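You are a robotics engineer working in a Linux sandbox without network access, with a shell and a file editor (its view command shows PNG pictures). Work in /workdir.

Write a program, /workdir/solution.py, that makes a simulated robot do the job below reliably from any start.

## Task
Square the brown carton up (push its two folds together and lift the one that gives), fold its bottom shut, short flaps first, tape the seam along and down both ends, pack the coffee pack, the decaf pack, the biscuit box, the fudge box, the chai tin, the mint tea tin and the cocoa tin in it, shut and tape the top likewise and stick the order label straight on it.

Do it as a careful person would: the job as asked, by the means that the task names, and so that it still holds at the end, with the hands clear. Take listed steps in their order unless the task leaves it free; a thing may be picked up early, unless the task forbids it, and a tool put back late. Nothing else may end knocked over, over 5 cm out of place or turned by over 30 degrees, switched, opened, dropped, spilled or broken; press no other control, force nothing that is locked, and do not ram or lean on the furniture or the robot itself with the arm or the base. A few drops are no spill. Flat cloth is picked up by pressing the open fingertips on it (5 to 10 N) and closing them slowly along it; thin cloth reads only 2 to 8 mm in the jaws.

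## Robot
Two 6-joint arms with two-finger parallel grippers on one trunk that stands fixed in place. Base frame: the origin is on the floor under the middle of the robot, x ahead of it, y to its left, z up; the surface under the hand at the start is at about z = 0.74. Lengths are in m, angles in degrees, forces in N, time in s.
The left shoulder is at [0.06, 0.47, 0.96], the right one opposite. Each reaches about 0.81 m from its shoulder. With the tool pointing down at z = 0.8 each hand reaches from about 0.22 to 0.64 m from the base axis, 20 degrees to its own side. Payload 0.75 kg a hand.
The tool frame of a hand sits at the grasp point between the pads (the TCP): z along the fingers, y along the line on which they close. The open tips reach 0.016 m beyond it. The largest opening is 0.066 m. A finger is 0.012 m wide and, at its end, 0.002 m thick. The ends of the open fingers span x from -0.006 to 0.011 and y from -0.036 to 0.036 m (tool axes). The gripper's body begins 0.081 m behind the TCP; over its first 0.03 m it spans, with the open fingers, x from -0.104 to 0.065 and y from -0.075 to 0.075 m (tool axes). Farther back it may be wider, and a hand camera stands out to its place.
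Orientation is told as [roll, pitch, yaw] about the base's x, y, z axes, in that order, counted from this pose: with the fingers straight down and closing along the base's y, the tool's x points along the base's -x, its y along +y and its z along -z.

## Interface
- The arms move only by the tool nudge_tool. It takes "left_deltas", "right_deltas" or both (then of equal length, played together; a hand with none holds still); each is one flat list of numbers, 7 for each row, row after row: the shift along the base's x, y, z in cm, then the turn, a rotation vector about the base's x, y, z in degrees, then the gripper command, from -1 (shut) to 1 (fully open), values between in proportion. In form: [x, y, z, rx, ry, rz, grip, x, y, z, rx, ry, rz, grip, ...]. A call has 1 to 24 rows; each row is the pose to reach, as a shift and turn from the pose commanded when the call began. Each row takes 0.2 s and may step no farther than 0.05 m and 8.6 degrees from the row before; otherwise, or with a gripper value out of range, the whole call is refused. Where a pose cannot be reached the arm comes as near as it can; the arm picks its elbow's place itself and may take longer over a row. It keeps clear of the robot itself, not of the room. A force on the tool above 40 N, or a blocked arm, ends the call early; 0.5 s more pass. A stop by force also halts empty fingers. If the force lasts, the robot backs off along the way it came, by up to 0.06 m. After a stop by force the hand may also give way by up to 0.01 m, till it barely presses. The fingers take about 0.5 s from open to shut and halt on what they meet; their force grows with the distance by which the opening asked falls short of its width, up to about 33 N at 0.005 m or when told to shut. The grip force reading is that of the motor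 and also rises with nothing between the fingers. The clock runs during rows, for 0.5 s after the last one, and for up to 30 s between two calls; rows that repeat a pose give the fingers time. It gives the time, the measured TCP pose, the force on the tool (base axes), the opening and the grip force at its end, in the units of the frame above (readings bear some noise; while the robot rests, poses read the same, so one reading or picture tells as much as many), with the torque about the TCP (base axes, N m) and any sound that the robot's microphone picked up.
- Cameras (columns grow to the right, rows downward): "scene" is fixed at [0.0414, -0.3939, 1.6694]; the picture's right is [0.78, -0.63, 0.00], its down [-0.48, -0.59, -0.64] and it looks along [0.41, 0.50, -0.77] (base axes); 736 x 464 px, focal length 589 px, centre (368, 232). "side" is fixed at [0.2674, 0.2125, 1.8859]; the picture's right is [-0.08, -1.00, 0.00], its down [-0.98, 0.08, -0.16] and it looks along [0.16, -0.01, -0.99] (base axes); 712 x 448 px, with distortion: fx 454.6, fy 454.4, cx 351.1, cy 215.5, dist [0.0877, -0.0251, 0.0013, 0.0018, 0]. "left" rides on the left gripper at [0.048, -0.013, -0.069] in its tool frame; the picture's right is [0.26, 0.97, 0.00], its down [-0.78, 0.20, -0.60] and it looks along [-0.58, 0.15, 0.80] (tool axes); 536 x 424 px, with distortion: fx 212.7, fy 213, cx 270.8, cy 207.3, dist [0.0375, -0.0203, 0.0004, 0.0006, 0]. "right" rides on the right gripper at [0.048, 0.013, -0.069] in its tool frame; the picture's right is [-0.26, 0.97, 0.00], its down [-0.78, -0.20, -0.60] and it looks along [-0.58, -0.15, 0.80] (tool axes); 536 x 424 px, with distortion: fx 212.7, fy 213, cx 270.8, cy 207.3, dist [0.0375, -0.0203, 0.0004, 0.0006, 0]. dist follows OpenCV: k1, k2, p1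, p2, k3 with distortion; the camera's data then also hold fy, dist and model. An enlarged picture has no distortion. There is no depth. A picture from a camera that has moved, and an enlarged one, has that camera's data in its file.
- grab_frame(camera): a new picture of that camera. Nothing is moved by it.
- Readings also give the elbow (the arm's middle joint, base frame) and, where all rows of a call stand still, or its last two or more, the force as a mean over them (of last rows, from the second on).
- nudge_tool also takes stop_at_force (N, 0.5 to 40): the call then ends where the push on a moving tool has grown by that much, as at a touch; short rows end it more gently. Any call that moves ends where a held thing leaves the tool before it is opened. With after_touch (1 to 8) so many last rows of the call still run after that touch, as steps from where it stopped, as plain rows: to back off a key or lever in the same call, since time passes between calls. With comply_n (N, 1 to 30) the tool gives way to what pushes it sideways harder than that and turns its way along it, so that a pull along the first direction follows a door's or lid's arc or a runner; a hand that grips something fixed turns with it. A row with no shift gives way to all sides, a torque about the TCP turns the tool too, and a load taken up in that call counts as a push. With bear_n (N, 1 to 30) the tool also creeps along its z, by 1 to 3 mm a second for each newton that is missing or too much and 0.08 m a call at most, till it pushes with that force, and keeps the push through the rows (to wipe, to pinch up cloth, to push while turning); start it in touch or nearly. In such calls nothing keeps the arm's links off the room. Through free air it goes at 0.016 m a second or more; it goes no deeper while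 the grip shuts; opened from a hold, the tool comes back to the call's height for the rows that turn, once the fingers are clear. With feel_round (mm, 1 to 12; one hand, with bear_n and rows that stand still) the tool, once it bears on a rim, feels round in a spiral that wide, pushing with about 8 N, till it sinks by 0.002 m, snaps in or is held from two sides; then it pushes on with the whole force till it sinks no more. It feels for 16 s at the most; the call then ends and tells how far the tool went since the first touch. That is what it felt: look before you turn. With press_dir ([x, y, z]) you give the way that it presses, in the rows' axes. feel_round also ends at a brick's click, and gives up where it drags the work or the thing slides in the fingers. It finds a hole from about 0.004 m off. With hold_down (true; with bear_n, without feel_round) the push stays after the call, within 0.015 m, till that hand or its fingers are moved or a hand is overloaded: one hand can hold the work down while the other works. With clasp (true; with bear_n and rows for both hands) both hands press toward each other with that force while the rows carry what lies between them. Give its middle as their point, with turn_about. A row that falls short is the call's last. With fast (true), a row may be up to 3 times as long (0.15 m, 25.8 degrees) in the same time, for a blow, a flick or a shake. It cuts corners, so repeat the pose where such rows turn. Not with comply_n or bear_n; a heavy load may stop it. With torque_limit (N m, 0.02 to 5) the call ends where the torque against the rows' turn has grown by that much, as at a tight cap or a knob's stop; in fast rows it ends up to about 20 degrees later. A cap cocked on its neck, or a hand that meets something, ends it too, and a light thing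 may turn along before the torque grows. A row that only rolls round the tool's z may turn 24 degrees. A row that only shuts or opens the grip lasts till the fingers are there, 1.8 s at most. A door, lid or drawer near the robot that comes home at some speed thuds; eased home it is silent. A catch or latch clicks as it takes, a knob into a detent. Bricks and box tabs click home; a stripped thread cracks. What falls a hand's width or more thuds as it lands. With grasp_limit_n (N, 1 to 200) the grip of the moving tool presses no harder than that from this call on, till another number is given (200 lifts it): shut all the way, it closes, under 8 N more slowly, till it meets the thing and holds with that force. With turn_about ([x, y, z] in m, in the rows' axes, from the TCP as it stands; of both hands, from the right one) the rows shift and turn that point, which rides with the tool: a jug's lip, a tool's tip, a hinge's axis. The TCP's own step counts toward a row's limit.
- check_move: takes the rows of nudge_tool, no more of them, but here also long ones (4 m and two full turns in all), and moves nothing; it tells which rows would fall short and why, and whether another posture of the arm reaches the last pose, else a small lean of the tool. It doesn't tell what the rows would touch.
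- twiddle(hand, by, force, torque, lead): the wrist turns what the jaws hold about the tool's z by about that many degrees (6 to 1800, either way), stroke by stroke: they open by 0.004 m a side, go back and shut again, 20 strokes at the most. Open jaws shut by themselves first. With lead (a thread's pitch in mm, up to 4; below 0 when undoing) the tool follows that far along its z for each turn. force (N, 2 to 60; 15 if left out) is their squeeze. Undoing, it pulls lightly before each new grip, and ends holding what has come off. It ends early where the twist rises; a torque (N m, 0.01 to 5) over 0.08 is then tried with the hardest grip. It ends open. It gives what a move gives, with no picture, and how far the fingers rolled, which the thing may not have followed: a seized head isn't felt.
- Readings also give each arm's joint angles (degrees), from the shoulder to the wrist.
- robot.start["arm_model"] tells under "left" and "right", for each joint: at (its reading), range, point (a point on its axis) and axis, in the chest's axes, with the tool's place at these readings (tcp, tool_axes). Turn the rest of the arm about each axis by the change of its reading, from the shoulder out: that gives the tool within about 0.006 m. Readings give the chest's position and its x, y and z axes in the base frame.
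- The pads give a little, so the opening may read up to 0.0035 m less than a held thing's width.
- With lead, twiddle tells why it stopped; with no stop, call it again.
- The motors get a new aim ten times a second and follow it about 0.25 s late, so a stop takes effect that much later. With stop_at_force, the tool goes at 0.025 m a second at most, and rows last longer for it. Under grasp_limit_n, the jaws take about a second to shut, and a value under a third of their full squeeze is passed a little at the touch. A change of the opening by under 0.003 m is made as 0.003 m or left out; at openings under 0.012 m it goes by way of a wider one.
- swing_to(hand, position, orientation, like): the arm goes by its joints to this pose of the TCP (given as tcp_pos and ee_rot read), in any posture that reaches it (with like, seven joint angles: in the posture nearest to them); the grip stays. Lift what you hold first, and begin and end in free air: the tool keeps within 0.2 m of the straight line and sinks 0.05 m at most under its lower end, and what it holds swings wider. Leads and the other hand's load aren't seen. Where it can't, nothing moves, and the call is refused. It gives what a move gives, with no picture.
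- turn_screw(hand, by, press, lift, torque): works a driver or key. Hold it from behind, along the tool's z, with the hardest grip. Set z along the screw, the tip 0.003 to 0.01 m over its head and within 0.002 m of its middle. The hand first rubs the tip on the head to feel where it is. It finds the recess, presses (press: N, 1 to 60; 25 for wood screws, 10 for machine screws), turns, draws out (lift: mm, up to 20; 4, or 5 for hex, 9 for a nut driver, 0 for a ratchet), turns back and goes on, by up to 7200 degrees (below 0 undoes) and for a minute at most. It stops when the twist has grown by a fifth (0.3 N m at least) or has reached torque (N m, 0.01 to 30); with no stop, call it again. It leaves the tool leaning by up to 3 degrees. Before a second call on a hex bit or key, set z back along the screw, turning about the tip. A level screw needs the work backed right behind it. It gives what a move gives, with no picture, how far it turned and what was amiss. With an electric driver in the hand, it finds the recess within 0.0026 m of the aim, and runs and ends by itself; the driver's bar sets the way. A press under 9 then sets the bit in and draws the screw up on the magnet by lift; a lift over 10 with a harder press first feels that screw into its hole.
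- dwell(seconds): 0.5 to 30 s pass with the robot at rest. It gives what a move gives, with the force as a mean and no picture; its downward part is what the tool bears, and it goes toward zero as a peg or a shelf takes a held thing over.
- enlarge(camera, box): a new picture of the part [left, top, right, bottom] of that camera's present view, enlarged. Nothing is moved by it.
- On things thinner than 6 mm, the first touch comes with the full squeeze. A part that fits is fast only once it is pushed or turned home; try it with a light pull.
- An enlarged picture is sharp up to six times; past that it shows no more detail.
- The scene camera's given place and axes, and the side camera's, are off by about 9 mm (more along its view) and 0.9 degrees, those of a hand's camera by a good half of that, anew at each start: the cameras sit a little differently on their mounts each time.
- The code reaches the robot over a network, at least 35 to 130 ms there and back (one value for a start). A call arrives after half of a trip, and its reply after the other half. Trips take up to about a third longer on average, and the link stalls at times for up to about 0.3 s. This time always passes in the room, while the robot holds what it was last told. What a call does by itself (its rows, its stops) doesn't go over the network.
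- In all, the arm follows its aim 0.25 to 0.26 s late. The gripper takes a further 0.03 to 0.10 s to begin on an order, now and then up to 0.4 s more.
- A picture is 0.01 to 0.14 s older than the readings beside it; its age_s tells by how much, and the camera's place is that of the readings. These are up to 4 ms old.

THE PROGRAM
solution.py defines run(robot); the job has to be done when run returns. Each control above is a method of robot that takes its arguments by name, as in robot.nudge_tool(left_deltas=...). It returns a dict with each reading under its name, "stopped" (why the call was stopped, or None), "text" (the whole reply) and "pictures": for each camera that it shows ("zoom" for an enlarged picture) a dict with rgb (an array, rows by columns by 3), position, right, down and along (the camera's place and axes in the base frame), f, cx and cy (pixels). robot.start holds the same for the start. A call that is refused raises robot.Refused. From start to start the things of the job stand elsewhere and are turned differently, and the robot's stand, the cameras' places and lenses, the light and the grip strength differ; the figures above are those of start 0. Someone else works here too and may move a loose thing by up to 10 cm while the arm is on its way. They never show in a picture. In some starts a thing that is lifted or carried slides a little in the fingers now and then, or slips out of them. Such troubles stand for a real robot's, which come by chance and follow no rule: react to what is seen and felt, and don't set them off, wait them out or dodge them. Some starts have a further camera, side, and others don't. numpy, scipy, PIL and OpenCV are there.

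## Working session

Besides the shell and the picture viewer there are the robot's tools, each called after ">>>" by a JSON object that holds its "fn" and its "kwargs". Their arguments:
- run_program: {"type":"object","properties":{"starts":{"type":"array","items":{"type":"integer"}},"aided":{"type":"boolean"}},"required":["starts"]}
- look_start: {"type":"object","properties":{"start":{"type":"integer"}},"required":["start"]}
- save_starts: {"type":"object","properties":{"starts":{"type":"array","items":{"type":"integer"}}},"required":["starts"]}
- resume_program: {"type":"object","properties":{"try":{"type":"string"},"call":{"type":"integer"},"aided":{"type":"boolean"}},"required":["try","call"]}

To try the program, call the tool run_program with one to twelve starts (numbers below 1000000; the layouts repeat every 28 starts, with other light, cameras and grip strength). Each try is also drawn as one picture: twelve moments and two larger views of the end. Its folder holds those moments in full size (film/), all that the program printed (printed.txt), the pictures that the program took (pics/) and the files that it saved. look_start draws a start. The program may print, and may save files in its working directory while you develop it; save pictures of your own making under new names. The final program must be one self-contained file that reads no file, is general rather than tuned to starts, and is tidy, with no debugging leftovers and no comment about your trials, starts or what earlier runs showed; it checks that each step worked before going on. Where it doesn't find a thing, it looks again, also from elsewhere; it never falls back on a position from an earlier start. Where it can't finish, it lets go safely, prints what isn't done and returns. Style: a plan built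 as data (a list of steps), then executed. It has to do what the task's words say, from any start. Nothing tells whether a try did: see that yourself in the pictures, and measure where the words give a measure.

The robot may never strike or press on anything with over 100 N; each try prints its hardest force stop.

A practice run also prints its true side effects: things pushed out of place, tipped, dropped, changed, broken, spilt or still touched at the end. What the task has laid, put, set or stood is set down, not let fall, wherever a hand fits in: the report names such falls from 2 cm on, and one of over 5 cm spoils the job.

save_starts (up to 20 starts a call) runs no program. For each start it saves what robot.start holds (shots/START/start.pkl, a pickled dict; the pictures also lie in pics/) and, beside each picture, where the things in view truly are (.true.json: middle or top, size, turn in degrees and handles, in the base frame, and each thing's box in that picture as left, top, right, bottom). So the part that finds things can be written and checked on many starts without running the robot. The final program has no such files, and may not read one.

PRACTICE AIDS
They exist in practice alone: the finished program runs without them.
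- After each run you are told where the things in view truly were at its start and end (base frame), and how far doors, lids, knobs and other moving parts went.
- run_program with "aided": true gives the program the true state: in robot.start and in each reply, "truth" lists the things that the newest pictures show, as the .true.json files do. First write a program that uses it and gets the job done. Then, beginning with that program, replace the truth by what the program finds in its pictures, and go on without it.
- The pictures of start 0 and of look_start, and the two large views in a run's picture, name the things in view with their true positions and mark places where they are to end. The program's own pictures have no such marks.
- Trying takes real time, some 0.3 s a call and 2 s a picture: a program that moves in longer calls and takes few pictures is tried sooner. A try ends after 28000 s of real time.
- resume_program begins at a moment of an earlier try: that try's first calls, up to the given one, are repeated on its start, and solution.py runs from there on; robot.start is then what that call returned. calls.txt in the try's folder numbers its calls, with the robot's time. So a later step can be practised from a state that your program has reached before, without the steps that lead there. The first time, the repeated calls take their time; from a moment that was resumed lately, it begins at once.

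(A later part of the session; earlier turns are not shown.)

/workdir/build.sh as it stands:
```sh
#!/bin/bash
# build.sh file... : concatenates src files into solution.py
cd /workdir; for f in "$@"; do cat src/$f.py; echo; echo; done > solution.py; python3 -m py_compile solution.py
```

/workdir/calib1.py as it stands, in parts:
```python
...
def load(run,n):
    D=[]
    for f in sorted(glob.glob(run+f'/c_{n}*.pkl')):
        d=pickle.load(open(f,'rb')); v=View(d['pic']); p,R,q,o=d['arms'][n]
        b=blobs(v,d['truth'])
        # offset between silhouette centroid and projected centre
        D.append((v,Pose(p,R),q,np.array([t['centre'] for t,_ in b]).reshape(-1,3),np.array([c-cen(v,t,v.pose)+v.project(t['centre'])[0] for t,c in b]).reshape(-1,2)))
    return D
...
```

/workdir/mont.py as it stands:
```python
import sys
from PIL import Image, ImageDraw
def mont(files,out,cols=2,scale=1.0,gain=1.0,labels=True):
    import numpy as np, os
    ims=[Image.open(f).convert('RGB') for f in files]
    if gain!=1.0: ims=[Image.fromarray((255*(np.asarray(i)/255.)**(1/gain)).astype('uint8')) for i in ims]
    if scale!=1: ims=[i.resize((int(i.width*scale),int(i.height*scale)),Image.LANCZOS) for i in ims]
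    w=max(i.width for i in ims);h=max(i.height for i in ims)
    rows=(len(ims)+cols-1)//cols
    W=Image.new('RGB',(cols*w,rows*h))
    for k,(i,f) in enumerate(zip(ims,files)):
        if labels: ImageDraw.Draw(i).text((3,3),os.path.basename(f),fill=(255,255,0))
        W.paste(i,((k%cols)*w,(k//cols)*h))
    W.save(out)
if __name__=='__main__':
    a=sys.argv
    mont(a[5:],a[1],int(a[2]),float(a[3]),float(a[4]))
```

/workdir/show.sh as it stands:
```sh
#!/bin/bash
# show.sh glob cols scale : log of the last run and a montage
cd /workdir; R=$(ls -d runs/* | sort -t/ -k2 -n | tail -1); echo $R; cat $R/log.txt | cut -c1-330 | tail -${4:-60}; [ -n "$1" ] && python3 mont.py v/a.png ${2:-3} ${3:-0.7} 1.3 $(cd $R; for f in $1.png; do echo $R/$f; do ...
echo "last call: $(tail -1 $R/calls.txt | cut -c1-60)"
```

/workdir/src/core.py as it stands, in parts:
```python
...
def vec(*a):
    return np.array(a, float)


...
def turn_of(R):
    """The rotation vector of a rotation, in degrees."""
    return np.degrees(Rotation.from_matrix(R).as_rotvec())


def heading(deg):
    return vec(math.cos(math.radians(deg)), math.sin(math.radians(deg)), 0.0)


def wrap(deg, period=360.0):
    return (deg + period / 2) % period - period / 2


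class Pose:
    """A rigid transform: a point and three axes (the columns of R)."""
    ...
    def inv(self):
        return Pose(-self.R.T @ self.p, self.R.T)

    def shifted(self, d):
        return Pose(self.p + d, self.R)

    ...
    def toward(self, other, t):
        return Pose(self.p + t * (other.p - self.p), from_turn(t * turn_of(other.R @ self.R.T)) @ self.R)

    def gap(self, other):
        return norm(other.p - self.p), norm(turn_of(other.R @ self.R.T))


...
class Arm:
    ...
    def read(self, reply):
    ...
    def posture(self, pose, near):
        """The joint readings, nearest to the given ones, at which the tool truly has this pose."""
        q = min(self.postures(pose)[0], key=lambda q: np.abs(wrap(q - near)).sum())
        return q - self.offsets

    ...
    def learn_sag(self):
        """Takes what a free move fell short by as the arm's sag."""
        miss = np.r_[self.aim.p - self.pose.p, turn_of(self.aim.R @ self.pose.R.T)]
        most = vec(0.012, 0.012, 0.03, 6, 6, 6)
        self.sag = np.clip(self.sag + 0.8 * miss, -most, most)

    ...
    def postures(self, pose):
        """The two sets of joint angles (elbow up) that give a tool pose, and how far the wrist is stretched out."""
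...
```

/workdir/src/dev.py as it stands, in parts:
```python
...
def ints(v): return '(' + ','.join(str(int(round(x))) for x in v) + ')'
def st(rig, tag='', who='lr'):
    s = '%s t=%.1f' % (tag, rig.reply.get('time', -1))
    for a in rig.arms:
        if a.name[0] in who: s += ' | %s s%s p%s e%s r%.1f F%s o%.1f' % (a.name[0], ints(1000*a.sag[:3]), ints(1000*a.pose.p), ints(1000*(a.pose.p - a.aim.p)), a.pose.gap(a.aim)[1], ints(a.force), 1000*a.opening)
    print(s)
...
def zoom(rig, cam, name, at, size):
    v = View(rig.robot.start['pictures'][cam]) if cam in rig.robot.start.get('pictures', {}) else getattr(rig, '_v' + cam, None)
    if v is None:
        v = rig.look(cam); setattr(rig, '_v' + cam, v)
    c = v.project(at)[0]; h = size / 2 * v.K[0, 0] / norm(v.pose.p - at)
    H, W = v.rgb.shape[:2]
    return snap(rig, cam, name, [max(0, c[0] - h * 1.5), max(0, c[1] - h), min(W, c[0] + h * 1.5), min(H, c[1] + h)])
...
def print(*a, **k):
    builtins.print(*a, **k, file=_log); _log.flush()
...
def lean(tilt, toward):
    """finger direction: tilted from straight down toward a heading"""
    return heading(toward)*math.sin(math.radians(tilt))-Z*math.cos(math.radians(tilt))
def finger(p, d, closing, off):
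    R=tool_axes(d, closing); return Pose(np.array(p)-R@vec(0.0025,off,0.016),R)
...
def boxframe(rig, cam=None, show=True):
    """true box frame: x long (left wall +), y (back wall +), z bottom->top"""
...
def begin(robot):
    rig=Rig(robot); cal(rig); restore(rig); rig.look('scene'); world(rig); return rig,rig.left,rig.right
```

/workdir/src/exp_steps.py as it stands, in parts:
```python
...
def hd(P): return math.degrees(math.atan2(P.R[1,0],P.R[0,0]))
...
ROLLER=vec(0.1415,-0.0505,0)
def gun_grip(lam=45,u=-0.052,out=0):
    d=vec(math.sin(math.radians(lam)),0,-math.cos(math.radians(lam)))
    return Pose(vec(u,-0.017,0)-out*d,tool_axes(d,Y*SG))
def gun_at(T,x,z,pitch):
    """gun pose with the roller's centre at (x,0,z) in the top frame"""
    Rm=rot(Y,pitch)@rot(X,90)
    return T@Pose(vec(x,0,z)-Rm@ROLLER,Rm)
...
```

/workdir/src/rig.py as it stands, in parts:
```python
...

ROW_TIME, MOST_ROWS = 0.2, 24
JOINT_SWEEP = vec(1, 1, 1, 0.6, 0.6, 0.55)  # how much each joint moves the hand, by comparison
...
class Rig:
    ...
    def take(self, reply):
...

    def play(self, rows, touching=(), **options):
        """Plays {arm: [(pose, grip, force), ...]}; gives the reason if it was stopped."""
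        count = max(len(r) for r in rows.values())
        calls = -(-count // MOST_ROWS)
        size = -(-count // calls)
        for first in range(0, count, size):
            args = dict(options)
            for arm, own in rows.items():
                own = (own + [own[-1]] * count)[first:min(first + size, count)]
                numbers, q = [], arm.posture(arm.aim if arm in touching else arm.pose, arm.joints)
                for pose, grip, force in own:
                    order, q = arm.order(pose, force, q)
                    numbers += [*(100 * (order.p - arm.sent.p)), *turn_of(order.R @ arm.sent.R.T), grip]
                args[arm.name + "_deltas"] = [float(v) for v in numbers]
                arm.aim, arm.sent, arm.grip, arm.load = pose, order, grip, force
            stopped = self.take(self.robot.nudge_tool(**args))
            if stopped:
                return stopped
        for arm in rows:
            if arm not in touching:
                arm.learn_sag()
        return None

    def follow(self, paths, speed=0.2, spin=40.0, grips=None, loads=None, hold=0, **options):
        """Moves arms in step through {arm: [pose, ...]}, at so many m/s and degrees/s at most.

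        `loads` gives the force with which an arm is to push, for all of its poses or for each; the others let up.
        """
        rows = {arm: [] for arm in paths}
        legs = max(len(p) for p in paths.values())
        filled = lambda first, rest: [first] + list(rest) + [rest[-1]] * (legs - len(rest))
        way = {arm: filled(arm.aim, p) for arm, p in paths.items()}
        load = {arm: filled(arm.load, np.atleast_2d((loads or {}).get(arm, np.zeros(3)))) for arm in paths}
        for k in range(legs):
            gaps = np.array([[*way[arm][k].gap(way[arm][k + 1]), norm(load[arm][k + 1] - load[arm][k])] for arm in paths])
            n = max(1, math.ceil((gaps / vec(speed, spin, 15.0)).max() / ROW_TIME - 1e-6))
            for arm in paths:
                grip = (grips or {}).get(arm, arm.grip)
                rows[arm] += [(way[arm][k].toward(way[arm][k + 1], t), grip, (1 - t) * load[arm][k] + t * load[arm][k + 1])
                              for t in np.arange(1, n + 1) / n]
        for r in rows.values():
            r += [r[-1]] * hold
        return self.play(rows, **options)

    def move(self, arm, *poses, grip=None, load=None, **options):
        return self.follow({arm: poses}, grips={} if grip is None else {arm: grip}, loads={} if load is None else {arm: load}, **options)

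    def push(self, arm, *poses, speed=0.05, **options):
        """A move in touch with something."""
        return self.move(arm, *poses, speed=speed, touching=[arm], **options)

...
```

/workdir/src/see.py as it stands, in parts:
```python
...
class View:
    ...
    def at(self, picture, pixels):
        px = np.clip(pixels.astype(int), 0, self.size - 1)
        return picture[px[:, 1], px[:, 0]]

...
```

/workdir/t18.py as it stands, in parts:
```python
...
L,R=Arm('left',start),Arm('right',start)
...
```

>>> {"fn": "resume_program", "kwargs": {"try": "075_start4", "call": 118, "aided": true}}

```text
start 4: the program crashed; ended at 190 s after 2 calls; force stops 0; side effects: tp carton back bottom is still touched; tp carton front bottom is still touched; tp gun is still touched; picture: runs/079_start4/film.png
truly, at the start (base frame, m): brown carton middle [0.4, -0.085, 0.742], turned -90.0 degrees; coffee pack middle [0.304, 0.172, 0.757], turned -114.0 degrees; brown carton inside top [0.355, -0.085, 0.828], turned -90.0 degrees; decaf pack middle [0.42, 0.333, 0.757], turned 74.0 degrees; biscuit box middle [0.461, 0.151, 0.755], turned 24.0 degrees; fudge box middle [0.603, -0.041, 0.754], turned -148.0 degrees; chai tin middle [0.575, 0.096, 0.758], turned 164.0 degrees; mint tea tin middle [0.5, 0.245, 0.758], turned 106.0 degrees; cocoa tin middle [0.618, 0.211, 0.758], turned 14.0 degrees; order label middle [0.645, -0.47, 0.815], turned -90.0 degrees; brown carton left bottom flap middle [0.31, -0.05, 0.749], turned to 0.0 degrees (shut 90.0, open 0.0); brown carton front bottom flap middle [0.306, -0.085, 0.742], turned to 0.0 degrees (shut 90.0, open 0.0); brown carton left wall middle [0.4, -0.05, 0.749], turned to 2.0 degrees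 (shut 90.0, open 0.0); brown carton back bottom flap middle [0.306, -0.255, 0.752], turned to 0.0 degrees (shut 90.0, open 0.0); brown carton back wall middle [0.4, -0.255, 0.752], turned to 178.0 degrees (shut 90.0, open 0.0); brown carton left top flap middle [0.49, -0.05, 0.749], turned to 0.0 degrees (shut 90.0, open 0.0)
truly, at the end (base frame, m): brown carton middle [0.395, -0.148, 0.876], turned -16.0 degrees; coffee pack middle [0.304, 0.172, 0.757], turned -114.0 degrees; brown carton inside top [0.418, -0.065, 0.921], turned -16.0 degrees; decaf pack middle [0.42, 0.333, 0.757], turned 74.0 degrees; biscuit box middle [0.461, 0.151, 0.755], turned 24.0 degrees; fudge box middle [0.603, -0.041, 0.754], turned -148.0 degrees; chai tin middle [0.575, 0.096, 0.758], turned 164.0 degrees; mint tea tin middle [0.5, 0.245, 0.758], turned 106.0 degrees; cocoa tin middle [0.618, 0.211, 0.758], turned 14.0 degrees; order label middle [0.645, -0.47, 0.815], turned -90.0 degrees; brown carton left bottom flap middle [0.343, -0.045, 0.92], turned to 93.7 degrees (shut 90.0, open 0.0); brown carton back bottom flap middle [0.432, -0.023, 0.927], turned to 90.4 degrees (shut 90.0, open 0.0); red tape gun middle [0.569, -0.108, 1.036], turned -16.0 degrees; brown carton front bottom flap middle [0.406, -0.107, 0.927], turned to 90.4 degrees (shut 90.0, open 0.0); brown carton left wall middle [0.302, -0.032, 0.876], turned to 89.1 degrees (shut 90.0, open 0.0); brown carton back wall middle [0.444, 0.018, 0.876], turned to 90.9 degrees (shut 90.0, open 0.0)
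truly, parts that move: brown carton left bottom flap turns from 90 (shut) to 0 (open) degrees: 0 at the start, 0 to 93.7 on the way, 93.7 at the end; brown carton front bottom flap turns from 90 (shut) to 0 (open) degrees: 0 at the start, 0 to 90.4 on the way, 90.4 at the end; brown carton left wall turns from 90 (shut) to 0 (open) degrees: 2 at the start, 2 to 89.1 on the way, 89.1 at the end; brown carton back bottom flap turns from 90 (shut) to 0 (open) degrees: 0 at the start, 0 to 90.4 on the way, 90.4 at the end; brown carton back wall turns from 90 (shut) to 0 (open) degrees: 178 at the start, 90.9 to 178 on the way, 90.9 at the end; brown carton left top flap turns from 90 (shut) to 0 (open) degrees: 0 at the start, 0 to 0 on the way, 0 at the end
Traceback (most recent call last):
  File "solution.py", line 770, in run
    try: experiment(robot)
         ~~~~~~~~~~^^^^^^^
  File "solution.py", line 978, in experiment
    rig.push(R,at(0.142,-0.045,76)); info('near')
    ~~~~~~~~^^^^^^^^^^^^^^^^^^^^^^^
  File "solution.py", line 672, in push
    return self.move(arm, *poses, speed=speed, touching=[arm], **options)
           ~~~~~~~~~^^^^^^^^^^^^^^^^^^^^^^^^^^^^^^^^^^^^^^^^^^^^^^^^^^^^^
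  File "solution.py", line 668, in move
    return self.follow({arm: poses}, grips={} if grip is None else {arm: grip}, loads={} if load is None else {arm: load}, **options)
           ~~~~~~~~~~~^^^^^^^^^^^^^^^^^^^^^^^^^^^^^^^^^^^^^^^^^^^^^^^^^^^^^^^^^^^^^^^^^^^^^^^^^^^^^^^^^^^^^^^^^^^^^^^^^^^^^^^^^^^^^^^
  File "solution.py", line 665, in follow
    return self.play(rows, **options)
           ~~~~~~~~~^^^^^^^^^^^^^^^^^
  File "solution.py", line 850, in _play2
    r=_play(self,*a,**k)
  File "solution.py", line 638, in play
    stopped = self.take(self.robot.nudge_tool(**args))
                        ~~~~~~~~~~~~~~~~~~~~~^^^^^^^^
Refused: row 1 steps farther than a row can; nothing moved
```

```bash
cd /workdir; ./show.sh 'a?' 3 0.8
```

```text
runs/079_start4
last call: 119 189.6 s grab_frameTraceback (most recent call last):
  File "/workdir/mont.py", line 17, in <module>
    mont(a[5:],a[1],int(a[2]),float(a[3]),float(a[4]))
    ~~~~^^^^^^^^^^^^^^^^^^^^^^^^^^^^^^^^^^^^^^^^^^^^^^
  File "/workdir/mont.py", line 5, in mont
    ims=[Image.open(f).convert('RGB') for f in files]
         ~~~~~~~~~~^^^
    fp = builtins.open(filename, "rb")
FileNotFoundError: [Errno 2] No such file or directory: 'runs/079_start4/a?.png'
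```

View /workdir/v/a.png

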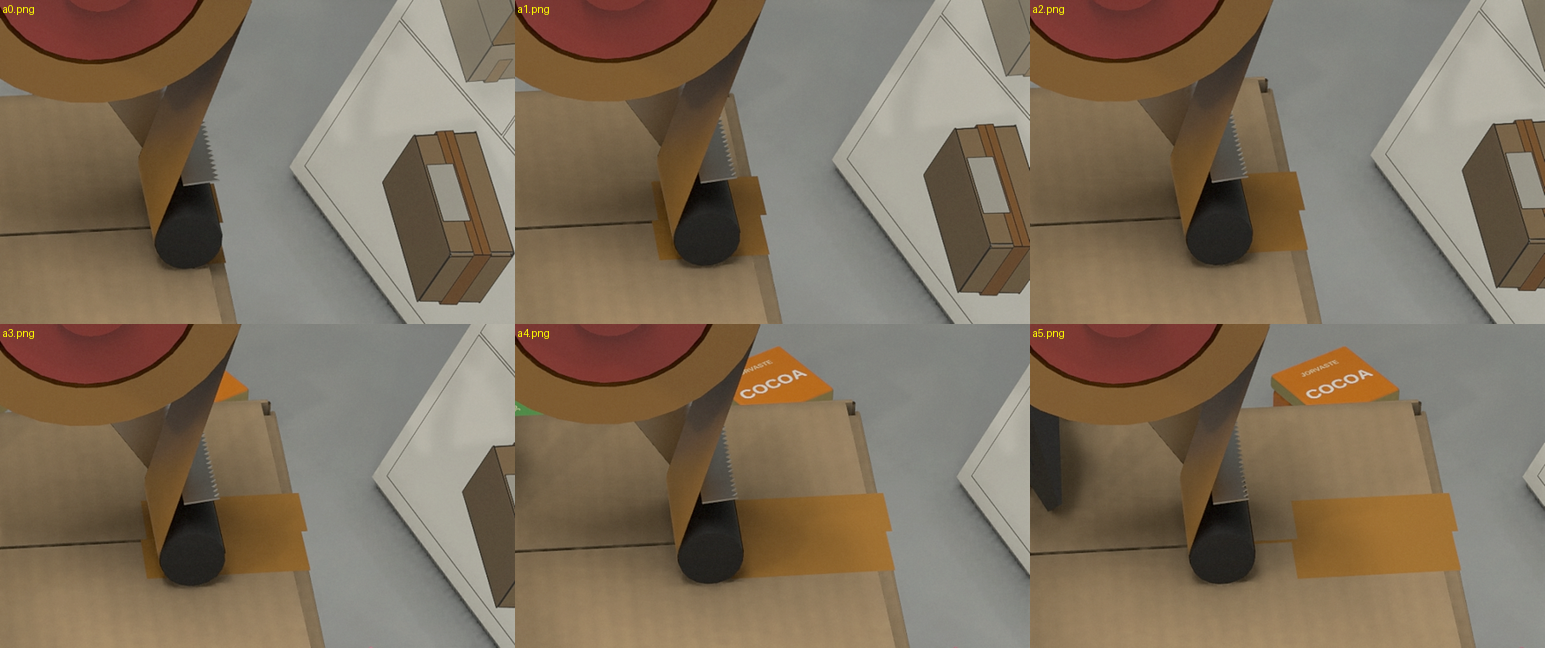

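```bash
cd /workdir; python3 - <<'EOF'
s=open('src/rig.py').read()
a=s.index('    def play('); b=s.index('    def follow(')
s=s[:a]+'''    def play(self, rows, touching=(), **options):
        """Plays {arm: [(pose, grip, force), ...]}, all of one length; gives the reason if it was stopped."""
        orders = {}
        for arm, own in rows.items():
            q, orders[arm] = arm.posture(arm.aim if arm in touching else arm.pose, arm.joints), [arm.sent]
            for pose, _, force in own:
                order, q = arm.order(pose, force, q)
                orders[arm].append(order)
        steps = []
        for k in range(len(own)):
            n = math.ceil(max((np.array(o[k].gap(o[k + 1])) / ROW_LIMIT).max() for o in orders.values()) + 1e-9)
            steps += [(k, (i + 1) / n) for i in range(n)]
        size = math.ceil(len(steps) / math.ceil(len(steps) / MOST_ROWS))
        for first in range(0, len(steps), size):
            args = dict(options)
            for arm, own in rows.items():
                numbers = args[arm.name + "_deltas"] = []
                for k, share in steps[first:first + size]:
                    order = orders[arm][k].toward(orders[arm][k + 1], share)
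                    numbers += map(float, [*(100 * (order.p - arm.sent.p)), *turn_of(order.R @ arm.sent.R.T), own[k][1]])
                arm.sent, (arm.aim, arm.grip, arm.load) = order, own[k]
            stopped = self.take(self.robot.nudge_tool(**args))
            if stopped:
                return stopped
        for arm in rows:
            if arm not in touching:
                arm.learn_sag()
        return None

'''+s[b:]
s=s.replace('ROW_TIME, MOST_ROWS = 0.2, 24','ROW_TIME, MOST_ROWS, ROW_LIMIT = 0.2, 24, vec(0.049, 8.5)')
open('src/rig.py','w').write(s)
EOF
./build.sh core see calib rig dev exp_steps exp
```

```text
(no output)
```

>>> {"fn": "resume_program", "kwargs": {"try": "075_start4", "call": 118, "aided": true}}

```text
start 4: the program ran to its end; ended at 219 s after 29 calls; force stops 0; side effects: tp carton back bottom is still touched; tp gun is still touched; picture: runs/080_start4/film.png
truly, at the start (base frame, m): brown carton middle [0.4, -0.085, 0.742], turned -90.0 degrees; coffee pack middle [0.304, 0.172, 0.757], turned -114.0 degrees; brown carton inside top [0.355, -0.085, 0.828], turned -90.0 degrees; decaf pack middle [0.42, 0.333, 0.757], turned 74.0 degrees; biscuit box middle [0.461, 0.151, 0.755], turned 24.0 degrees; fudge box middle [0.603, -0.041, 0.754], turned -148.0 degrees; chai tin middle [0.575, 0.096, 0.758], turned 164.0 degrees; mint tea tin middle [0.5, 0.245, 0.758], turned 106.0 degrees; cocoa tin middle [0.618, 0.211, 0.758], turned 14.0 degrees; order label middle [0.645, -0.47, 0.815], turned -90.0 degrees; brown carton left bottom flap middle [0.31, -0.05, 0.749], turned to 0.0 degrees (shut 90.0, open 0.0); brown carton front bottom flap middle [0.306, -0.085, 0.742], turned to 0.0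 degrees (shut 90.0, open 0.0); brown carton left wall middle [0.4, -0.05, 0.749], turned to 2.0 degrees (shut 90.0, open 0.0); brown carton back bottom flap middle [0.306, -0.255, 0.752], turned to 0.0 degrees (shut 90.0, open 0.0); brown carton back wall middle [0.4, -0.255, 0.752], turned to 178.0 degrees (shut 90.0, open 0.0); brown carton left top flap middle [0.49, -0.05, 0.749], turned to 0.0 degrees (shut 90.0, open 0.0)
truly, at the end (base frame, m): brown carton middle [0.394, -0.15, 0.876], turned -16.0 degrees; coffee pack middle [0.304, 0.172, 0.757], turned -114.0 degrees; brown carton inside top [0.417, -0.066, 0.921], turned -16.0 degrees; decaf pack middle [0.42, 0.333, 0.757], turned 74.0 degrees; biscuit box middle [0.461, 0.151, 0.755], turned 24.0 degrees; fudge box middle [0.603, -0.041, 0.754], turned -148.0 degrees; chai tin middle [0.575, 0.096, 0.758], turned 164.0 degrees; mint tea tin middle [0.5, 0.245, 0.758], turned 106.0 degrees; cocoa tin middle [0.618, 0.211, 0.758], turned 14.0 degrees; order label middle [0.645, -0.47, 0.815], turned -90.0 degrees; brown carton back bottom flap middle [0.431, -0.025, 0.927], turned to 90.4 degrees (shut 90.0, open 0.0); brown carton back wall middle [0.443, 0.017, 0.876], turned to 90.9 degrees (shut 90.0, open 0.0); red tape gun middle [0.292, -0.034, 1.068], turned -16.0 degrees; brown carton left bottom flap middle [0.343, -0.046, 0.921], turned to 93.3 degrees (shut 90.0, open 0.0); brown carton front bottom flap middle [0.406, -0.108, 0.927], turned to 90.4 degrees (shut 90.0, open 0.0); brown carton right bottom flap middle [0.495, -0.087, 0.921], turned to 92.5 degrees (shut 90.0, open 0.0)
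truly, parts that move: brown carton left bottom flap turns from 90 (shut) to 0 (open) degrees: 0 at the start, 0 to 93.7 on the way, 93.3 at the end; brown carton front bottom flap turns from 90 (shut) to 0 (open) degrees: 0 at the start, 0 to 90.4 on the way, 90.4 at the end; brown carton left wall turns from 90 (shut) to 0 (open) degrees: 2 at the start, 2 to 89.1 on the way, 89.1 at the end; brown carton back bottom flap turns from 90 (shut) to 0 (open) degrees: 0 at the start, 0 to 90.4 on the way, 90.4 at the end; brown carton back wall turns from 90 (shut) to 0 (open) degrees: 178 at the start, 90.9 to 178 on the way, 90.9 at the end; brown carton left top flap turns from 90 (shut) to 0 (open) degrees: 0 at the start, 0 to 0 on the way, 0 at the end; brown carton right bottom flap turns from 90 (shut) to 0 (open) degrees: 92.5 at the start, 92.5 to 92.5 on the way, 92.5 at the end
```

```bash
cd /workdir; ./show.sh 'a?' 3 0.8
```

```text
runs/080_start4
near t=190.7 | l s(2,-3,5) p(361,-37,940) e(-2,3,0) r0.8 F(2,-2,11) o65.5 | r s(-4,-3,11) p(542,-103,1085) e(0,-3,4) r0.7 F(-10,-6,-7) o21.7
     roller (145,-2,-41)
    B(419,-65,876) hd164.4 up(0,0,-100) phi89.1 res0.7 backB=90 frontB=90 leftB=94
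touch t=192.8 | l s(2,-3,5) p(361,-36,940) e(-2,4,0) r0.7 F(-3,0,12) o65.3 | r s(-4,-3,11) p(530,-92,1080) e(-6,6,3) r2.2 F(18,3,2) o21.8
     roller (129,4,-46)
    B(419,-65,876) hd164.4 up(0,0,-100) phi89.1 res0.6 backB=90 frontB=90 leftB=93
  >> t=196.0 heard: rip
corner t=196.0 | l s(2,-3,5) p(361,-37,940) e(-2,3,0) r0.7 F(2,-2,12) o65.3 | r s(-4,-3,11) p(467,-85,1104) e(4,-7,-20) r3.0 F(11,7,-1) o22.1
     roller (125,-16,-8)
    B(419,-65,876) hd164.4 up(0,0,-100) phi89.1 res0.6 backB=90 frontB=90 leftB=93
  >> t=199.6 heard: rip
top t=199.6 | l s(2,-3,5) p(361,-37,940) e(-2,3,0) r0.7 F(3,-3,13) o65.4 | r s(-4,-3,11) p(361,-53,1107) e(-2,-3,-5) r1.3 F(4,6,2) o22.0
     roller (41,-7,8)
    B(419,-65,876) hd164.3 up(0,0,-100) phi89.1 res0.5 backB=90 frontB=90 leftB=93
  jp left (39,40,64,44,63,102) (39,40,64,44,63,102) min (39,40,64,44,63,102) max (39,40,64,44,63,102) slack 18
  >> t=203.3 heard: rip
left off t=203.3 | l s(4,-3,7) p(436,7,950) e(-3,0,-2) r0.2 F(-7,6,0) o65.7 | r s(-4,-3,11) p(360,-54,1107) e(-2,-4,-5) r1.4 F(3,5,0) o22.0
     roller (40,-8,8)
    B(418,-66,876) hd164.4 up(0,0,-100) phi89.1 res0.3 backB=90 frontB=90 leftB=93 rightB=92
  >> t=210.3 heard: snap
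end t=210.3 | l s(4,-3,7) p(438,7,941) e(-2,1,1) r0.2 F(-3,3,17) o65.7 | r s(-4,-3,11) p(165,-1,1077) e(-4,-5,-4) r1.0 F(2,-6,-4) o21.8
     roller (-123,-9,8)
    B(418,-66,876) hd164.4 up(0,0,-100) phi89.1 res0.3 backB=90 frontB=90 leftB=93 rightB=92
  >> t=213.7 heard: rip
down t=213.7 | l s(4,-3,7) p(420,-5,940) e(-19,-12,0) r2.7 F(2,-2,19) o65.7 | r s(-4,-3,11) p(172,1,1029) e(29,-10,23) r9.6 F(-1,1,6) o22.4
     roller (-86,-8,-1)
    B(418,-66,876) hd164.4 up(0,0,-100) phi89.1 res0.3 backB=90 frontB=90 leftB=93 rightB=92
cut 40 t=215.7 | l s(4,-3,7) p(420,-5,940) e(-19,-12,0) r2.7 F(3,-2,18) o65.7 | r s(-4,-3,11) p(198,-7,1054) e(32,-12,24) r9.4 F(-1,-1,0) o22.9
     roller (-79,-7,-3)
    B(418,-66,876) hd164.4 up(0,0,-100) phi89.1 res0.6 backB=90 frontB=90 leftB=93 rightB=92
  >> t=217.1 heard: rip
cut 48 t=217.1 | l s(4,-3,7) p(420,-5,940) e(-19,-12,0) r2.7 F(2,-2,19) o65.7 | r s(-4,-3,11) p(219,-14,1075) e(32,-12,28) r10.0 F(-2,0,2) o22.9
     roller (-75,-5,-1)
    B(418,-67,876) hd164.5 up(0,0,-100) phi89.1 res0.3 backB=90 frontB=90 leftB=93 rightB=92
cut 56 t=218.6 | l s(4,-3,7) p(420,-5,940) e(-20,-12,0) r2.7 F(2,-1,19) o65.7 | r s(-4,-3,11) p(243,-21,1092) e(32,-13,32) r10.7 F(-2,0,5) o22.9
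     roller (-70,-4,1)
    B(418,-67,876) hd164.5 up(0,0,-100) phi89.1 res0.3 backB=90 frontB=90 leftB=93 rightB=92
last call: 147 218.9 s enlarge
```

View /workdir/v/a.png

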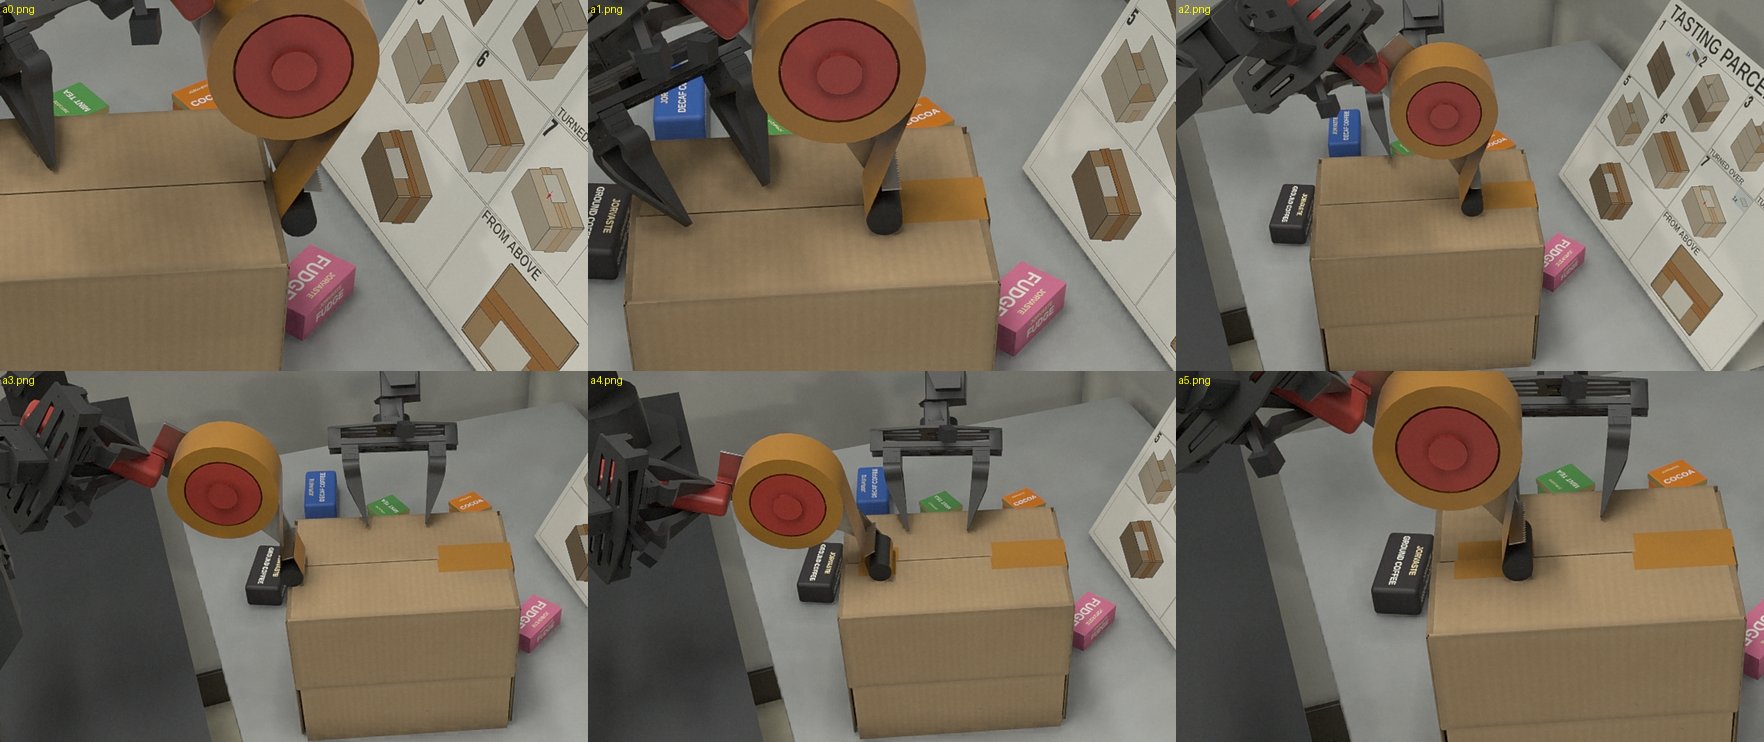

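```bash
cd /workdir; cat t18.py; cat > t23.py <<'EOF'
from t18 import *
import pickle
for r in ('075','076','077','078','080'):
    D=[d for d in pickle.load(open(f'runs/{r}_start4/reads.pkl','rb')) if d[0]=='right']
    print(r)
    for n,q,tp,tR,sp,sR,F,Tq,s in D:
        qs=min(R.postures(Pose(sp,sR))[0],key=lambda x:np.abs(wrap(x-q)).sum()); qm=min(R.postures(Pose(tp,tR))[0],key=lambda x:np.abs(wrap(x-q)).sum())
        print(np.round(q).astype(int),'dq',np.round(qs-qm,1),'F',F,'T',Tq)
EOF
python3 t23.py
```

```text
from tools import *
import pickle
exec(open('src/dev.py').read().replace("_log = open('log.txt', 'w')","import sys; _log=sys.stdout").replace("Arm.read=_read2",""))
start=pickle.load(open('shots/0/start.pkl','rb'))
L,R=Arm('left',start),Arm('right',start)
if __name__=='__main__':
    B0=Pose(vec(0.515,-0.035,0.828),np.column_stack([Y,Z,X]))
    for sg in (1,-1):
        for arm,s in ((L,1),(R,-1)):
            h=finger(vec(s*0.1235,0.045,0),vec(-s*math.cos(0.35),0,math.sin(0.35)),sg*Y,0)
            path=[Pose(B0.p+vec(-0.095*t,0,0.085*min(1,3*t)),rot(Y,90*t)@B0.R)@h for t in np.linspace(0,1,10)]
            print(sg,np.round(path[-1].R[:,0],2)); jp(arm,path)
075
[  6  17 100   0  49   5] dq [0. 0. 0. 0. 0. 0.] F [-5.1 -0.5  1.5] T [-0.02  0.17 -0.01]
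[-14  14 126  62  43  12] dq [-0.3 -0.6  1.4  3.2 -1.7 -3.3] F [ 6.1 -2.4 -2.7] T [0.09 0.08 0.15]
[-35   9 153 121  37  21] dq [ 0.5  1.   0.5  4.3  0.4 -3.7] F [ 4.2 -2.3 -3.8] T [-0.02  0.02  0.03]
[-34  10 153 123  35  19] dq [ 0.5  1.9 -0.4  4.   0.7 -4. ] F [-3.6  0.9  2.4] T [ 0.05 -0.17  0.09]
[-34  10 153 123  35  19] dq [ 0.5  0.7 -0.2  4.1  0.6 -4.3] F [-1.   0.3 -5.1] T [ 0.05 -0.09  0.09]
[-34  10 153 124  35  18] dq [ 0.5  0.7  0.3  3.7  0.4 -3.2] F [ 2.9 -2.1 -4.5] T [-0.06  0.14  0.  ]
[-34  24 152 137  43   2] dq [ 0.6  1.8 -0.6  2.9  0.9 -2.6] F [-1.8  0.5  4.6] T [-0.06  0.16  0.02]
[-33  24 152 137  43   2] dq [ 0.3  1.7 -0.3  3.1  1.4 -3.3] F [-2.2  1.4 -0.4] T [ 0.11 -0.33 -0.06]
[-33   1 153 110  31  34] dq [ 0.1  0.6 -0.8  4.1  0.3 -3.9] F [-0.9 -1.5 -9.4] T [-0.04  0.17  0.04]
[-16  -4 118  77  38   7] dq [-0.  -1.7  0.6  4.3 -0.7 -3.5] F [ 0.8 -0.8 -8.6] T [-0.3   0.03 -0.2 ]
[  6   3  83  46  49 -22] dq [-0.4 -0.8  0.9  3.4 -1.3 -3.5] F [-7.9 -0.8 -7.9] T [-0.01  0.04 -0.05]
[ 33  25  47  17  64 -52] dq [-0.3 -1.9  2.2  1.6 -2.1 -2.5] F [-10.9  -7.9 -11.6] T [ 0.23  0.09 -0.04]
[ 32  21  72  26  44 -63] dq [-0.2 -2.9  1.5  2.4 -1.3 -3.1] F [10.5  7.1 -1.7] T [-0.08  0.27  0.08]
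[ 32  20  72  26  44 -63] dq [-0.2 -2.9  0.3  2.5 -1.  -3.1] F [ 1.7  0.8 -8.3] T [ 0.09  0.01 -0.12]
[ 32  20  71  26  44 -63] dq [-0.5 -2.8  0.8  2.4 -1.5 -3.4] F [ 0.5  1.  -7.6] T [0.04 0.13 0.  ]
[ 32  20  72  26  44 -63] dq [-0.5 -2.9  1.9  2.3 -1.7 -3.6] F [10.   6.9 -2.2] T [0.04 0.39 0.09]
076
[ 32  20  72  26  44 -63] dq [0. 0. 0. 0. 0. 0.] F [11.2  6.3 -2.2] T [0.01 0.4  0.04]
[ 29  24  63  30  54 -62] dq [-0.3 -1.   0.7  2.4 -1.  -2.3] F [-10.2  -5.   -7.1] T [ 0.06  0.01 -0.06]
[ 30  24  65  30  53 -62] dq [ 1.  -3.1  1.8  2.8 -1.  -1.1] F [16.8  6.3 -1. ] T [-0.03 -0.29  0.  ]
[ 34  20  66  23  52 -58] dq [ 1.  -3.7  1.9  2.4 -1.7 -0.4] F [ 7.4  2.4 -4.9] T [-0.14 -0.06  0.1 ]
[ 42   9  82   7  37 -50] dq [-0.1 -2.6  1.4  2.4 -1.8 -2.4] F [ 9.4  7.  -0.8] T [-0.13  0.19  0.04]
[ 59   0 101 -40  27  -8] dq [ 0.1 -1.7  1.  -0.4 -1.4  0.5] F [ 4.7  6.4 -1.8] T [0.24 0.06 0.15]
077
[ 59   0 101 -40  28  -8] dq [0. 0. 0. 0. 0. 0.] F [ 5.2  7.3 -0.7] T [0.17 0.   0.12]
[ 52   2  95 -27  27 -23] dq [ 0.3 -0.4 -0.3  1.1 -2.  -2.3] F [-4.  -6.9 -6. ] T [-0.04  0.37 -0.06]
[ 52   2  95 -25  27 -25] dq [ 0.  -0.4 -0.4  0.8 -1.4 -2.3] F [-3.7 -6.4 -7.6] T [0.21 0.13 0.05]
[ 52   3  94 -24  28 -26] dq [-0.2 -0.5 -0.1 -0.2 -1.8 -1.1] F [-4.2 -6.9 -6.9] T [0.23 0.21 0.05]
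[ 52   3  94 -26  28 -24] dq [-0.3 -0.6  0.9  0.5 -2.3 -1.7] F [-1.4 -1.2 -2.7] T [ 0.07  0.39 -0.02]
[ 53   4  98 -29  25 -23] dq [-0.8  0.5  1.8  2.4 -1.4  2.1] F [-1.4  1.9  8.6] T [-0.4  -0.82 -0.11]
[ 60   1 101 -39  29  -9] dq [ 0.3 -0.8  2.   0.7 -1.9  4.4] F [4.8 5.5 5.1] T [ 0.   -0.92  0.11]
[ 60   0  94 -33  34 -15] dq [-0.5 -2.7  0.5  0.3 -2.  -1.6] F [ 1.1  2.5 -6.3] T [-0.03  0.25 -0.06]
078
[ 59   0 101 -40  28  -8] dq [0. 0. 0. 0. 0. 0.] F [ 5.2  7.3 -0.7] T [0.17 0.   0.12]
[ 51   2  95 -26  27 -25] dq [-0.2 -0.6 -0.1  1.4 -2.1 -2.6] F [-4.9 -6.3 -5.9] T [-0.06  0.36 -0.09]
[ 51   3  94 -24  27 -26] dq [-0.2 -0.5 -0.2  0.9 -1.6 -2. ] F [-3.8 -6.3 -7.7] T [0.21 0.12 0.06]
[ 51   3  94 -24  27 -26] dq [-0.2 -0.5 -0.1  0.3 -1.8 -1.3] F [-4.6 -7.1 -7.3] T [0.19 0.1  0.09]
[ 52   4  97 -29  24 -22] dq [-0.6 -0.5  1.3  1.6 -2.  -1.1] F [-1.5 -1.9 -0.4] T [ 0.19 -0.3   0.15]
[ 54   4  97 -32  25 -18] dq [-0.4 -2.2  1.8  1.5 -1.9 -0.8] F [ 5.2  7.1 -1.2] T [ 0.17 -0.15  0.11]
[ 54   3  97 -31  26 -20] dq [-0.4 -1.6  1.7  0.7 -1.9  1.2] F [ 4.2  4.2 -0.4] T [ 0.03 -0.45  0.13]
[ 55   3  98 -34  26 -17] dq [ 0.1 -1.8  1.8  0.1 -1.7  1.8] F [5.9 6.5 0.3] T [ 0.11 -0.37  0.12]
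[ 55   2  99 -35  26 -15] dq [-0.2 -1.4  1.6  1.9 -1.6  0.4] F [4.8 6.3 2.5] T [ 0.05 -0.43  0.09]
[ 57   2 100 -38  27 -12] dq [ 0.1 -1.5  1.5  1.3 -1.3  1.5] F [5.3 6.2 1.6] T [ 0.06 -0.54  0.12]
[ 57   2 100 -38  27 -12] dq [ 0.  -1.1  1.4  1.9 -1.2  1.4] F [3.9 5.2 2.4] T [-0.05 -0.53  0.03]
[ 58   1 100 -40  28 -10] dq [ 0.2 -1.3  1.6  1.1 -1.1  2.4] F [3.9 4.5 2.1] T [-0.03 -0.75  0.16]
[ 59   1 100 -40  28  -9] dq [-0.  -1.7  1.   0.3 -1.9  1. ] F [ 1.9  1.2 -2.9] T [ 0.11 -0.19  0.09]
[ 62   0 101 -44  30  -3] dq [-0.1 -2.   1.4 -0.5 -1.7  0.9] F [ 5.6  7.7 -2.3] T [0.21 0.02 0.07]
[ 62   0 101 -44  30  -3] dq [-0.1 -2.1  1.2 -0.6 -2.   0.2] F [ 4.1  8.7 -2.5] T [-0.06  0.2  -0.13]
[ 65   0 102 -47  32   2] dq [ 0.1 -2.2  1.1 -0.8 -1.2  0.3] F [ 4.9  8.2 -1.8] T [0.22 0.21 0.14]
080
[ 32  20  72  26  44 -63] dq [0. 0. 0. 0. 0. 0.] F [10.4  6.5 -1. ] T [-0.01  0.35  0.06]
[ 29  24  64  30  54 -61] dq [-0.3 -1.1  0.7  2.2 -0.9 -2.2] F [-9.8 -5.8 -7.3] T [ 0.05  0.04 -0.07]
[ 31  24  65  31  53 -63] dq [ 3.2 -2.9  3.   3.7 -1.3  0.2] F [17.5  3.3  1.9] T [-0.43 -0.72 -0.11]
[ 42   9  83   6  38 -50] dq [ 0.6 -2.6  1.3  1.9 -1.8 -0.6] F [11.1  6.9 -1.3] T [-0.07  0.06  0.07]
[ 59   0  98 -30  32 -14] dq [ 0.  -1.7  1.5  0.5 -1.5  0.6] F [4.1 6.3 1.5] T [ 0.14 -0.26  0.08]
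[ 59   0  99 -30  32 -14] dq [-0.1 -1.6  1.4  0.8 -1.6  0.3] F [2.8 4.8 0.1] T [ 0.1  -0.23  0.08]
[ 59   0  99 -30  32 -13] dq [-0.1 -1.6  1.3  0.8 -1.6  0.3] F [ 2.6  5.  -0.8] T [ 0.07 -0.24  0.09]
[ 96   5 103 -70  59  31] dq [ 0.3 -0.3  0.5 -1.2 -1.1  1.6] F [ 1.5 -6.3 -3.9] T [0.03 0.21 0.14]
[ 97  13 109 -85  65  40] dq [-0.2  0.3  1.   0.3 -1.5  6.2] F [-0.9  0.6  6.1] T [-0.41 -1.07 -0.25]
[ 92   6 108 -77  56  35] dq [-0.4 -0.9  0.2  0.9 -1.5  4.6] F [-1.  -0.7  0.4] T [-0.36 -1.02 -0.18]
[ 87   2 107 -68  49  28] dq [-0.7 -0.9  0.9  1.  -1.9  4.7] F [-1.8 -0.2  2.3] T [-0.47 -1.08 -0.21]
[ 80  -2 105 -57  43  19] dq [-0.9 -0.7  1.3  1.5 -2.1  4.6] F [-2.1  0.   4.6] T [-0.44 -1.17 -0.13]
```

```bash
cd /workdir; cat > src/exp.py <<'EOF'
START=4
def experiment(robot):
    rig,L,R=begin(robot); T=Pose(*KEEP['T']); g=gun_grip(); at=lambda x,z,p: gun_at(T,x,z,p)@g
    Tx=T.R[:,0]; h=hd(T); N=9; W=5.5
    R.weight=W; R.sag[2]-=0.010; rig.move(R,R.aim.shifted(0.01*Z)); rig.move(R,R.aim.shifted(-0.01*Z)); st(rig,'W','r')
    def info(tag,name=None,size=0.25):
        st(rig,tag,'r'); P=R.pose@g.inv()@ROLLER; print('     roller',ints(1000*(T.inv()@P)),'push',ints(T.R.T@(R.force+W*Z)),'left e',ints(1000*(L.pose.p-L.aim.p)))
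        if name: zoom(rig,'scene',name,P+0.01*Z,size); boxframe(rig)
    def roll(way,speed=0.06,D=16,**o):
        f=[T.R@vec(fx,0,fz) for *_,fx,fz in way]
        rig.follow({R:[at(*w[:3]) for w in way],L:[L.aim]},loads={R:f,L:[-D*Z-0.4*(m@Tx)*Tx for m in f]},touching=rig.arms,speed=speed,spin=25,**o)
    rig.push(R,at(0.142,-0.05,76)); info('near')
    roll([(0.1355,-0.055,76,-N,0)],hold=2); info('touch')
    roll([(0.1355,-0.012,70,-N,0)]); info('up')
    roll([(0.1355,0.016,66,-0.7*N,0),(0.116,0.014,62,0,0)]); info('over')
    roll([(0.114,0.012,60,0,-N)],hold=1); info('corner','a0')
    def top(x,p):
        nonlocal N
        roll([(x,0.012,p,0,-N)]); info('top %.2f N%.1f'%(x,N)); N+=0.6*(9-(R.force[2]+W))
    top(0.08,55); top(0.04,50)
    side=T@Pose(vec(-0.02,0.062,0))
    hold=finger(side.p,lean(45,h-90),-heading(h),0)
    rig.move(L,L.aim.shifted(0.02*Z),hold.shifted(0.03*Z+0.02*T.R[:,1]),hold.shifted(0.012*Z),speed=0.1)
    rig.push(L,hold,load=-15*Z)
    top(0,46); top(-0.04,42); top(-0.08,38); top(-0.115,35); info('end','a1',0.4)
    roll([(-0.145,0.012,33,0,-0.6*N),(-0.141,-0.008,31,0,0)]); info('off','a2')
    N=9
    roll([(-0.1355,-0.008,30,N,0)],hold=1); info('wall')
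    roll([(-0.1355,-0.055,30,N,0)]); info('down','a3',0.4)
    for p in (38,44,50,56,62): roll([(-0.1355,-0.055,p,N,0)]); info('cut %d'%p)
    zoom(rig,'scene','a4',T@vec(-0.1,0,0),0.3)
EOF
./build.sh core see calib rig dev exp_steps exp
```

```text
(no output)
```

>>> {"fn": "resume_program", "kwargs": {"try": "075_start4", "call": 118, "aided": true}}

```text
start 4: the program ran to its end; ended at 226 s after 30 calls; force stops 0; side effects: tp carton back bottom is still touched; tp gun is still touched; picture: runs/081_start4/film.png
truly, at the start (base frame, m): brown carton middle [0.4, -0.085, 0.742], turned -90.0 degrees; coffee pack middle [0.304, 0.172, 0.757], turned -114.0 degrees; brown carton inside top [0.355, -0.085, 0.828], turned -90.0 degrees; decaf pack middle [0.42, 0.333, 0.757], turned 74.0 degrees; biscuit box middle [0.461, 0.151, 0.755], turned 24.0 degrees; fudge box middle [0.603, -0.041, 0.754], turned -148.0 degrees; chai tin middle [0.575, 0.096, 0.758], turned 164.0 degrees; mint tea tin middle [0.5, 0.245, 0.758], turned 106.0 degrees; cocoa tin middle [0.618, 0.211, 0.758], turned 14.0 degrees; order label middle [0.645, -0.47, 0.815], turned -90.0 degrees; brown carton left bottom flap middle [0.31, -0.05, 0.749], turned to 0.0 degrees (shut 90.0, open 0.0); brown carton front bottom flap middle [0.306, -0.085, 0.742], turned to 0.0 degrees (shut 90.0, open 0.0); brown carton left wall middle [0.4, -0.05, 0.749], turned to 2.0 degrees (shut 90.0, open 0.0); brown carton back bottom flap middle [0.306, -0.255, 0.752], turned to 0.0 degrees (shut 90.0, open 0.0); brown carton back wall middle [0.4, -0.255, 0.752], turned to 178.0 degrees (shut 90.0, open 0.0); brown carton left top flap middle [0.49, -0.05, 0.749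], turned to 0.0 degrees (shut 90.0, open 0.0)
truly, at the end (base frame, m): brown carton middle [0.394, -0.149, 0.876], turned -15.0 degrees; coffee pack middle [0.304, 0.172, 0.757], turned -114.0 degrees; brown carton inside top [0.417, -0.066, 0.921], turned -15.0 degrees; decaf pack middle [0.42, 0.333, 0.757], turned 74.0 degrees; biscuit box middle [0.461, 0.151, 0.755], turned 24.0 degrees; fudge box middle [0.603, -0.041, 0.754], turned -148.0 degrees; chai tin middle [0.575, 0.096, 0.758], turned 164.0 degrees; mint tea tin middle [0.5, 0.245, 0.758], turned 106.0 degrees; cocoa tin middle [0.618, 0.211, 0.758], turned 14.0 degrees; order label middle [0.645, -0.47, 0.815], turned -90.0 degrees; brown carton back bottom flap middle [0.431, -0.024, 0.927], turned to 90.4 degrees (shut 90.0, open 0.0); brown carton back wall middle [0.443, 0.017, 0.876], turned to 90.9 degrees (shut 90.0, open 0.0); red tape gun middle [0.304, -0.032, 1.075], turned -13.0 degrees; brown carton left bottom flap middle [0.342, -0.046, 0.921], turned to 93.3 degrees (shut 90.0, open 0.0); brown carton front bottom flap middle [0.406, -0.108, 0.927], turned to 90.4 degrees (shut 90.0, open 0.0); brown carton right bottom flap middle [0.495, -0.086, 0.921], turned to 92.7 degrees (shut 90.0, open 0.0)
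truly, parts that move: brown carton left bottom flap turns from 90 (shut) to 0 (open) degrees: 0 at the start, 0 to 93.7 on the way, 93.3 at the end; brown carton front bottom flap turns from 90 (shut) to 0 (open) degrees: 0 at the start, 0 to 90.4 on the way, 90.4 at the end; brown carton left wall turns from 90 (shut) to 0 (open) degrees: 2 at the start, 2 to 89.1 on the way, 89.1 at the end; brown carton back bottom flap turns from 90 (shut) to 0 (open) degrees: 0 at the start, 0 to 90.4 on the way, 90.4 at the end; brown carton back wall turns from 90 (shut) to 0 (open) degrees: 178 at the start, 90.9 to 178 on the way, 90.9 at the end; brown carton left top flap turns from 90 (shut) to 0 (open) degrees: 0 at the start, 0 to 0 on the way, 0 at the end; brown carton right bottom flap turns from 90 (shut) to 0 (open) degrees: 92.5 at the start, 92.5 to 92.7 on the way, 92.7 at the end
```

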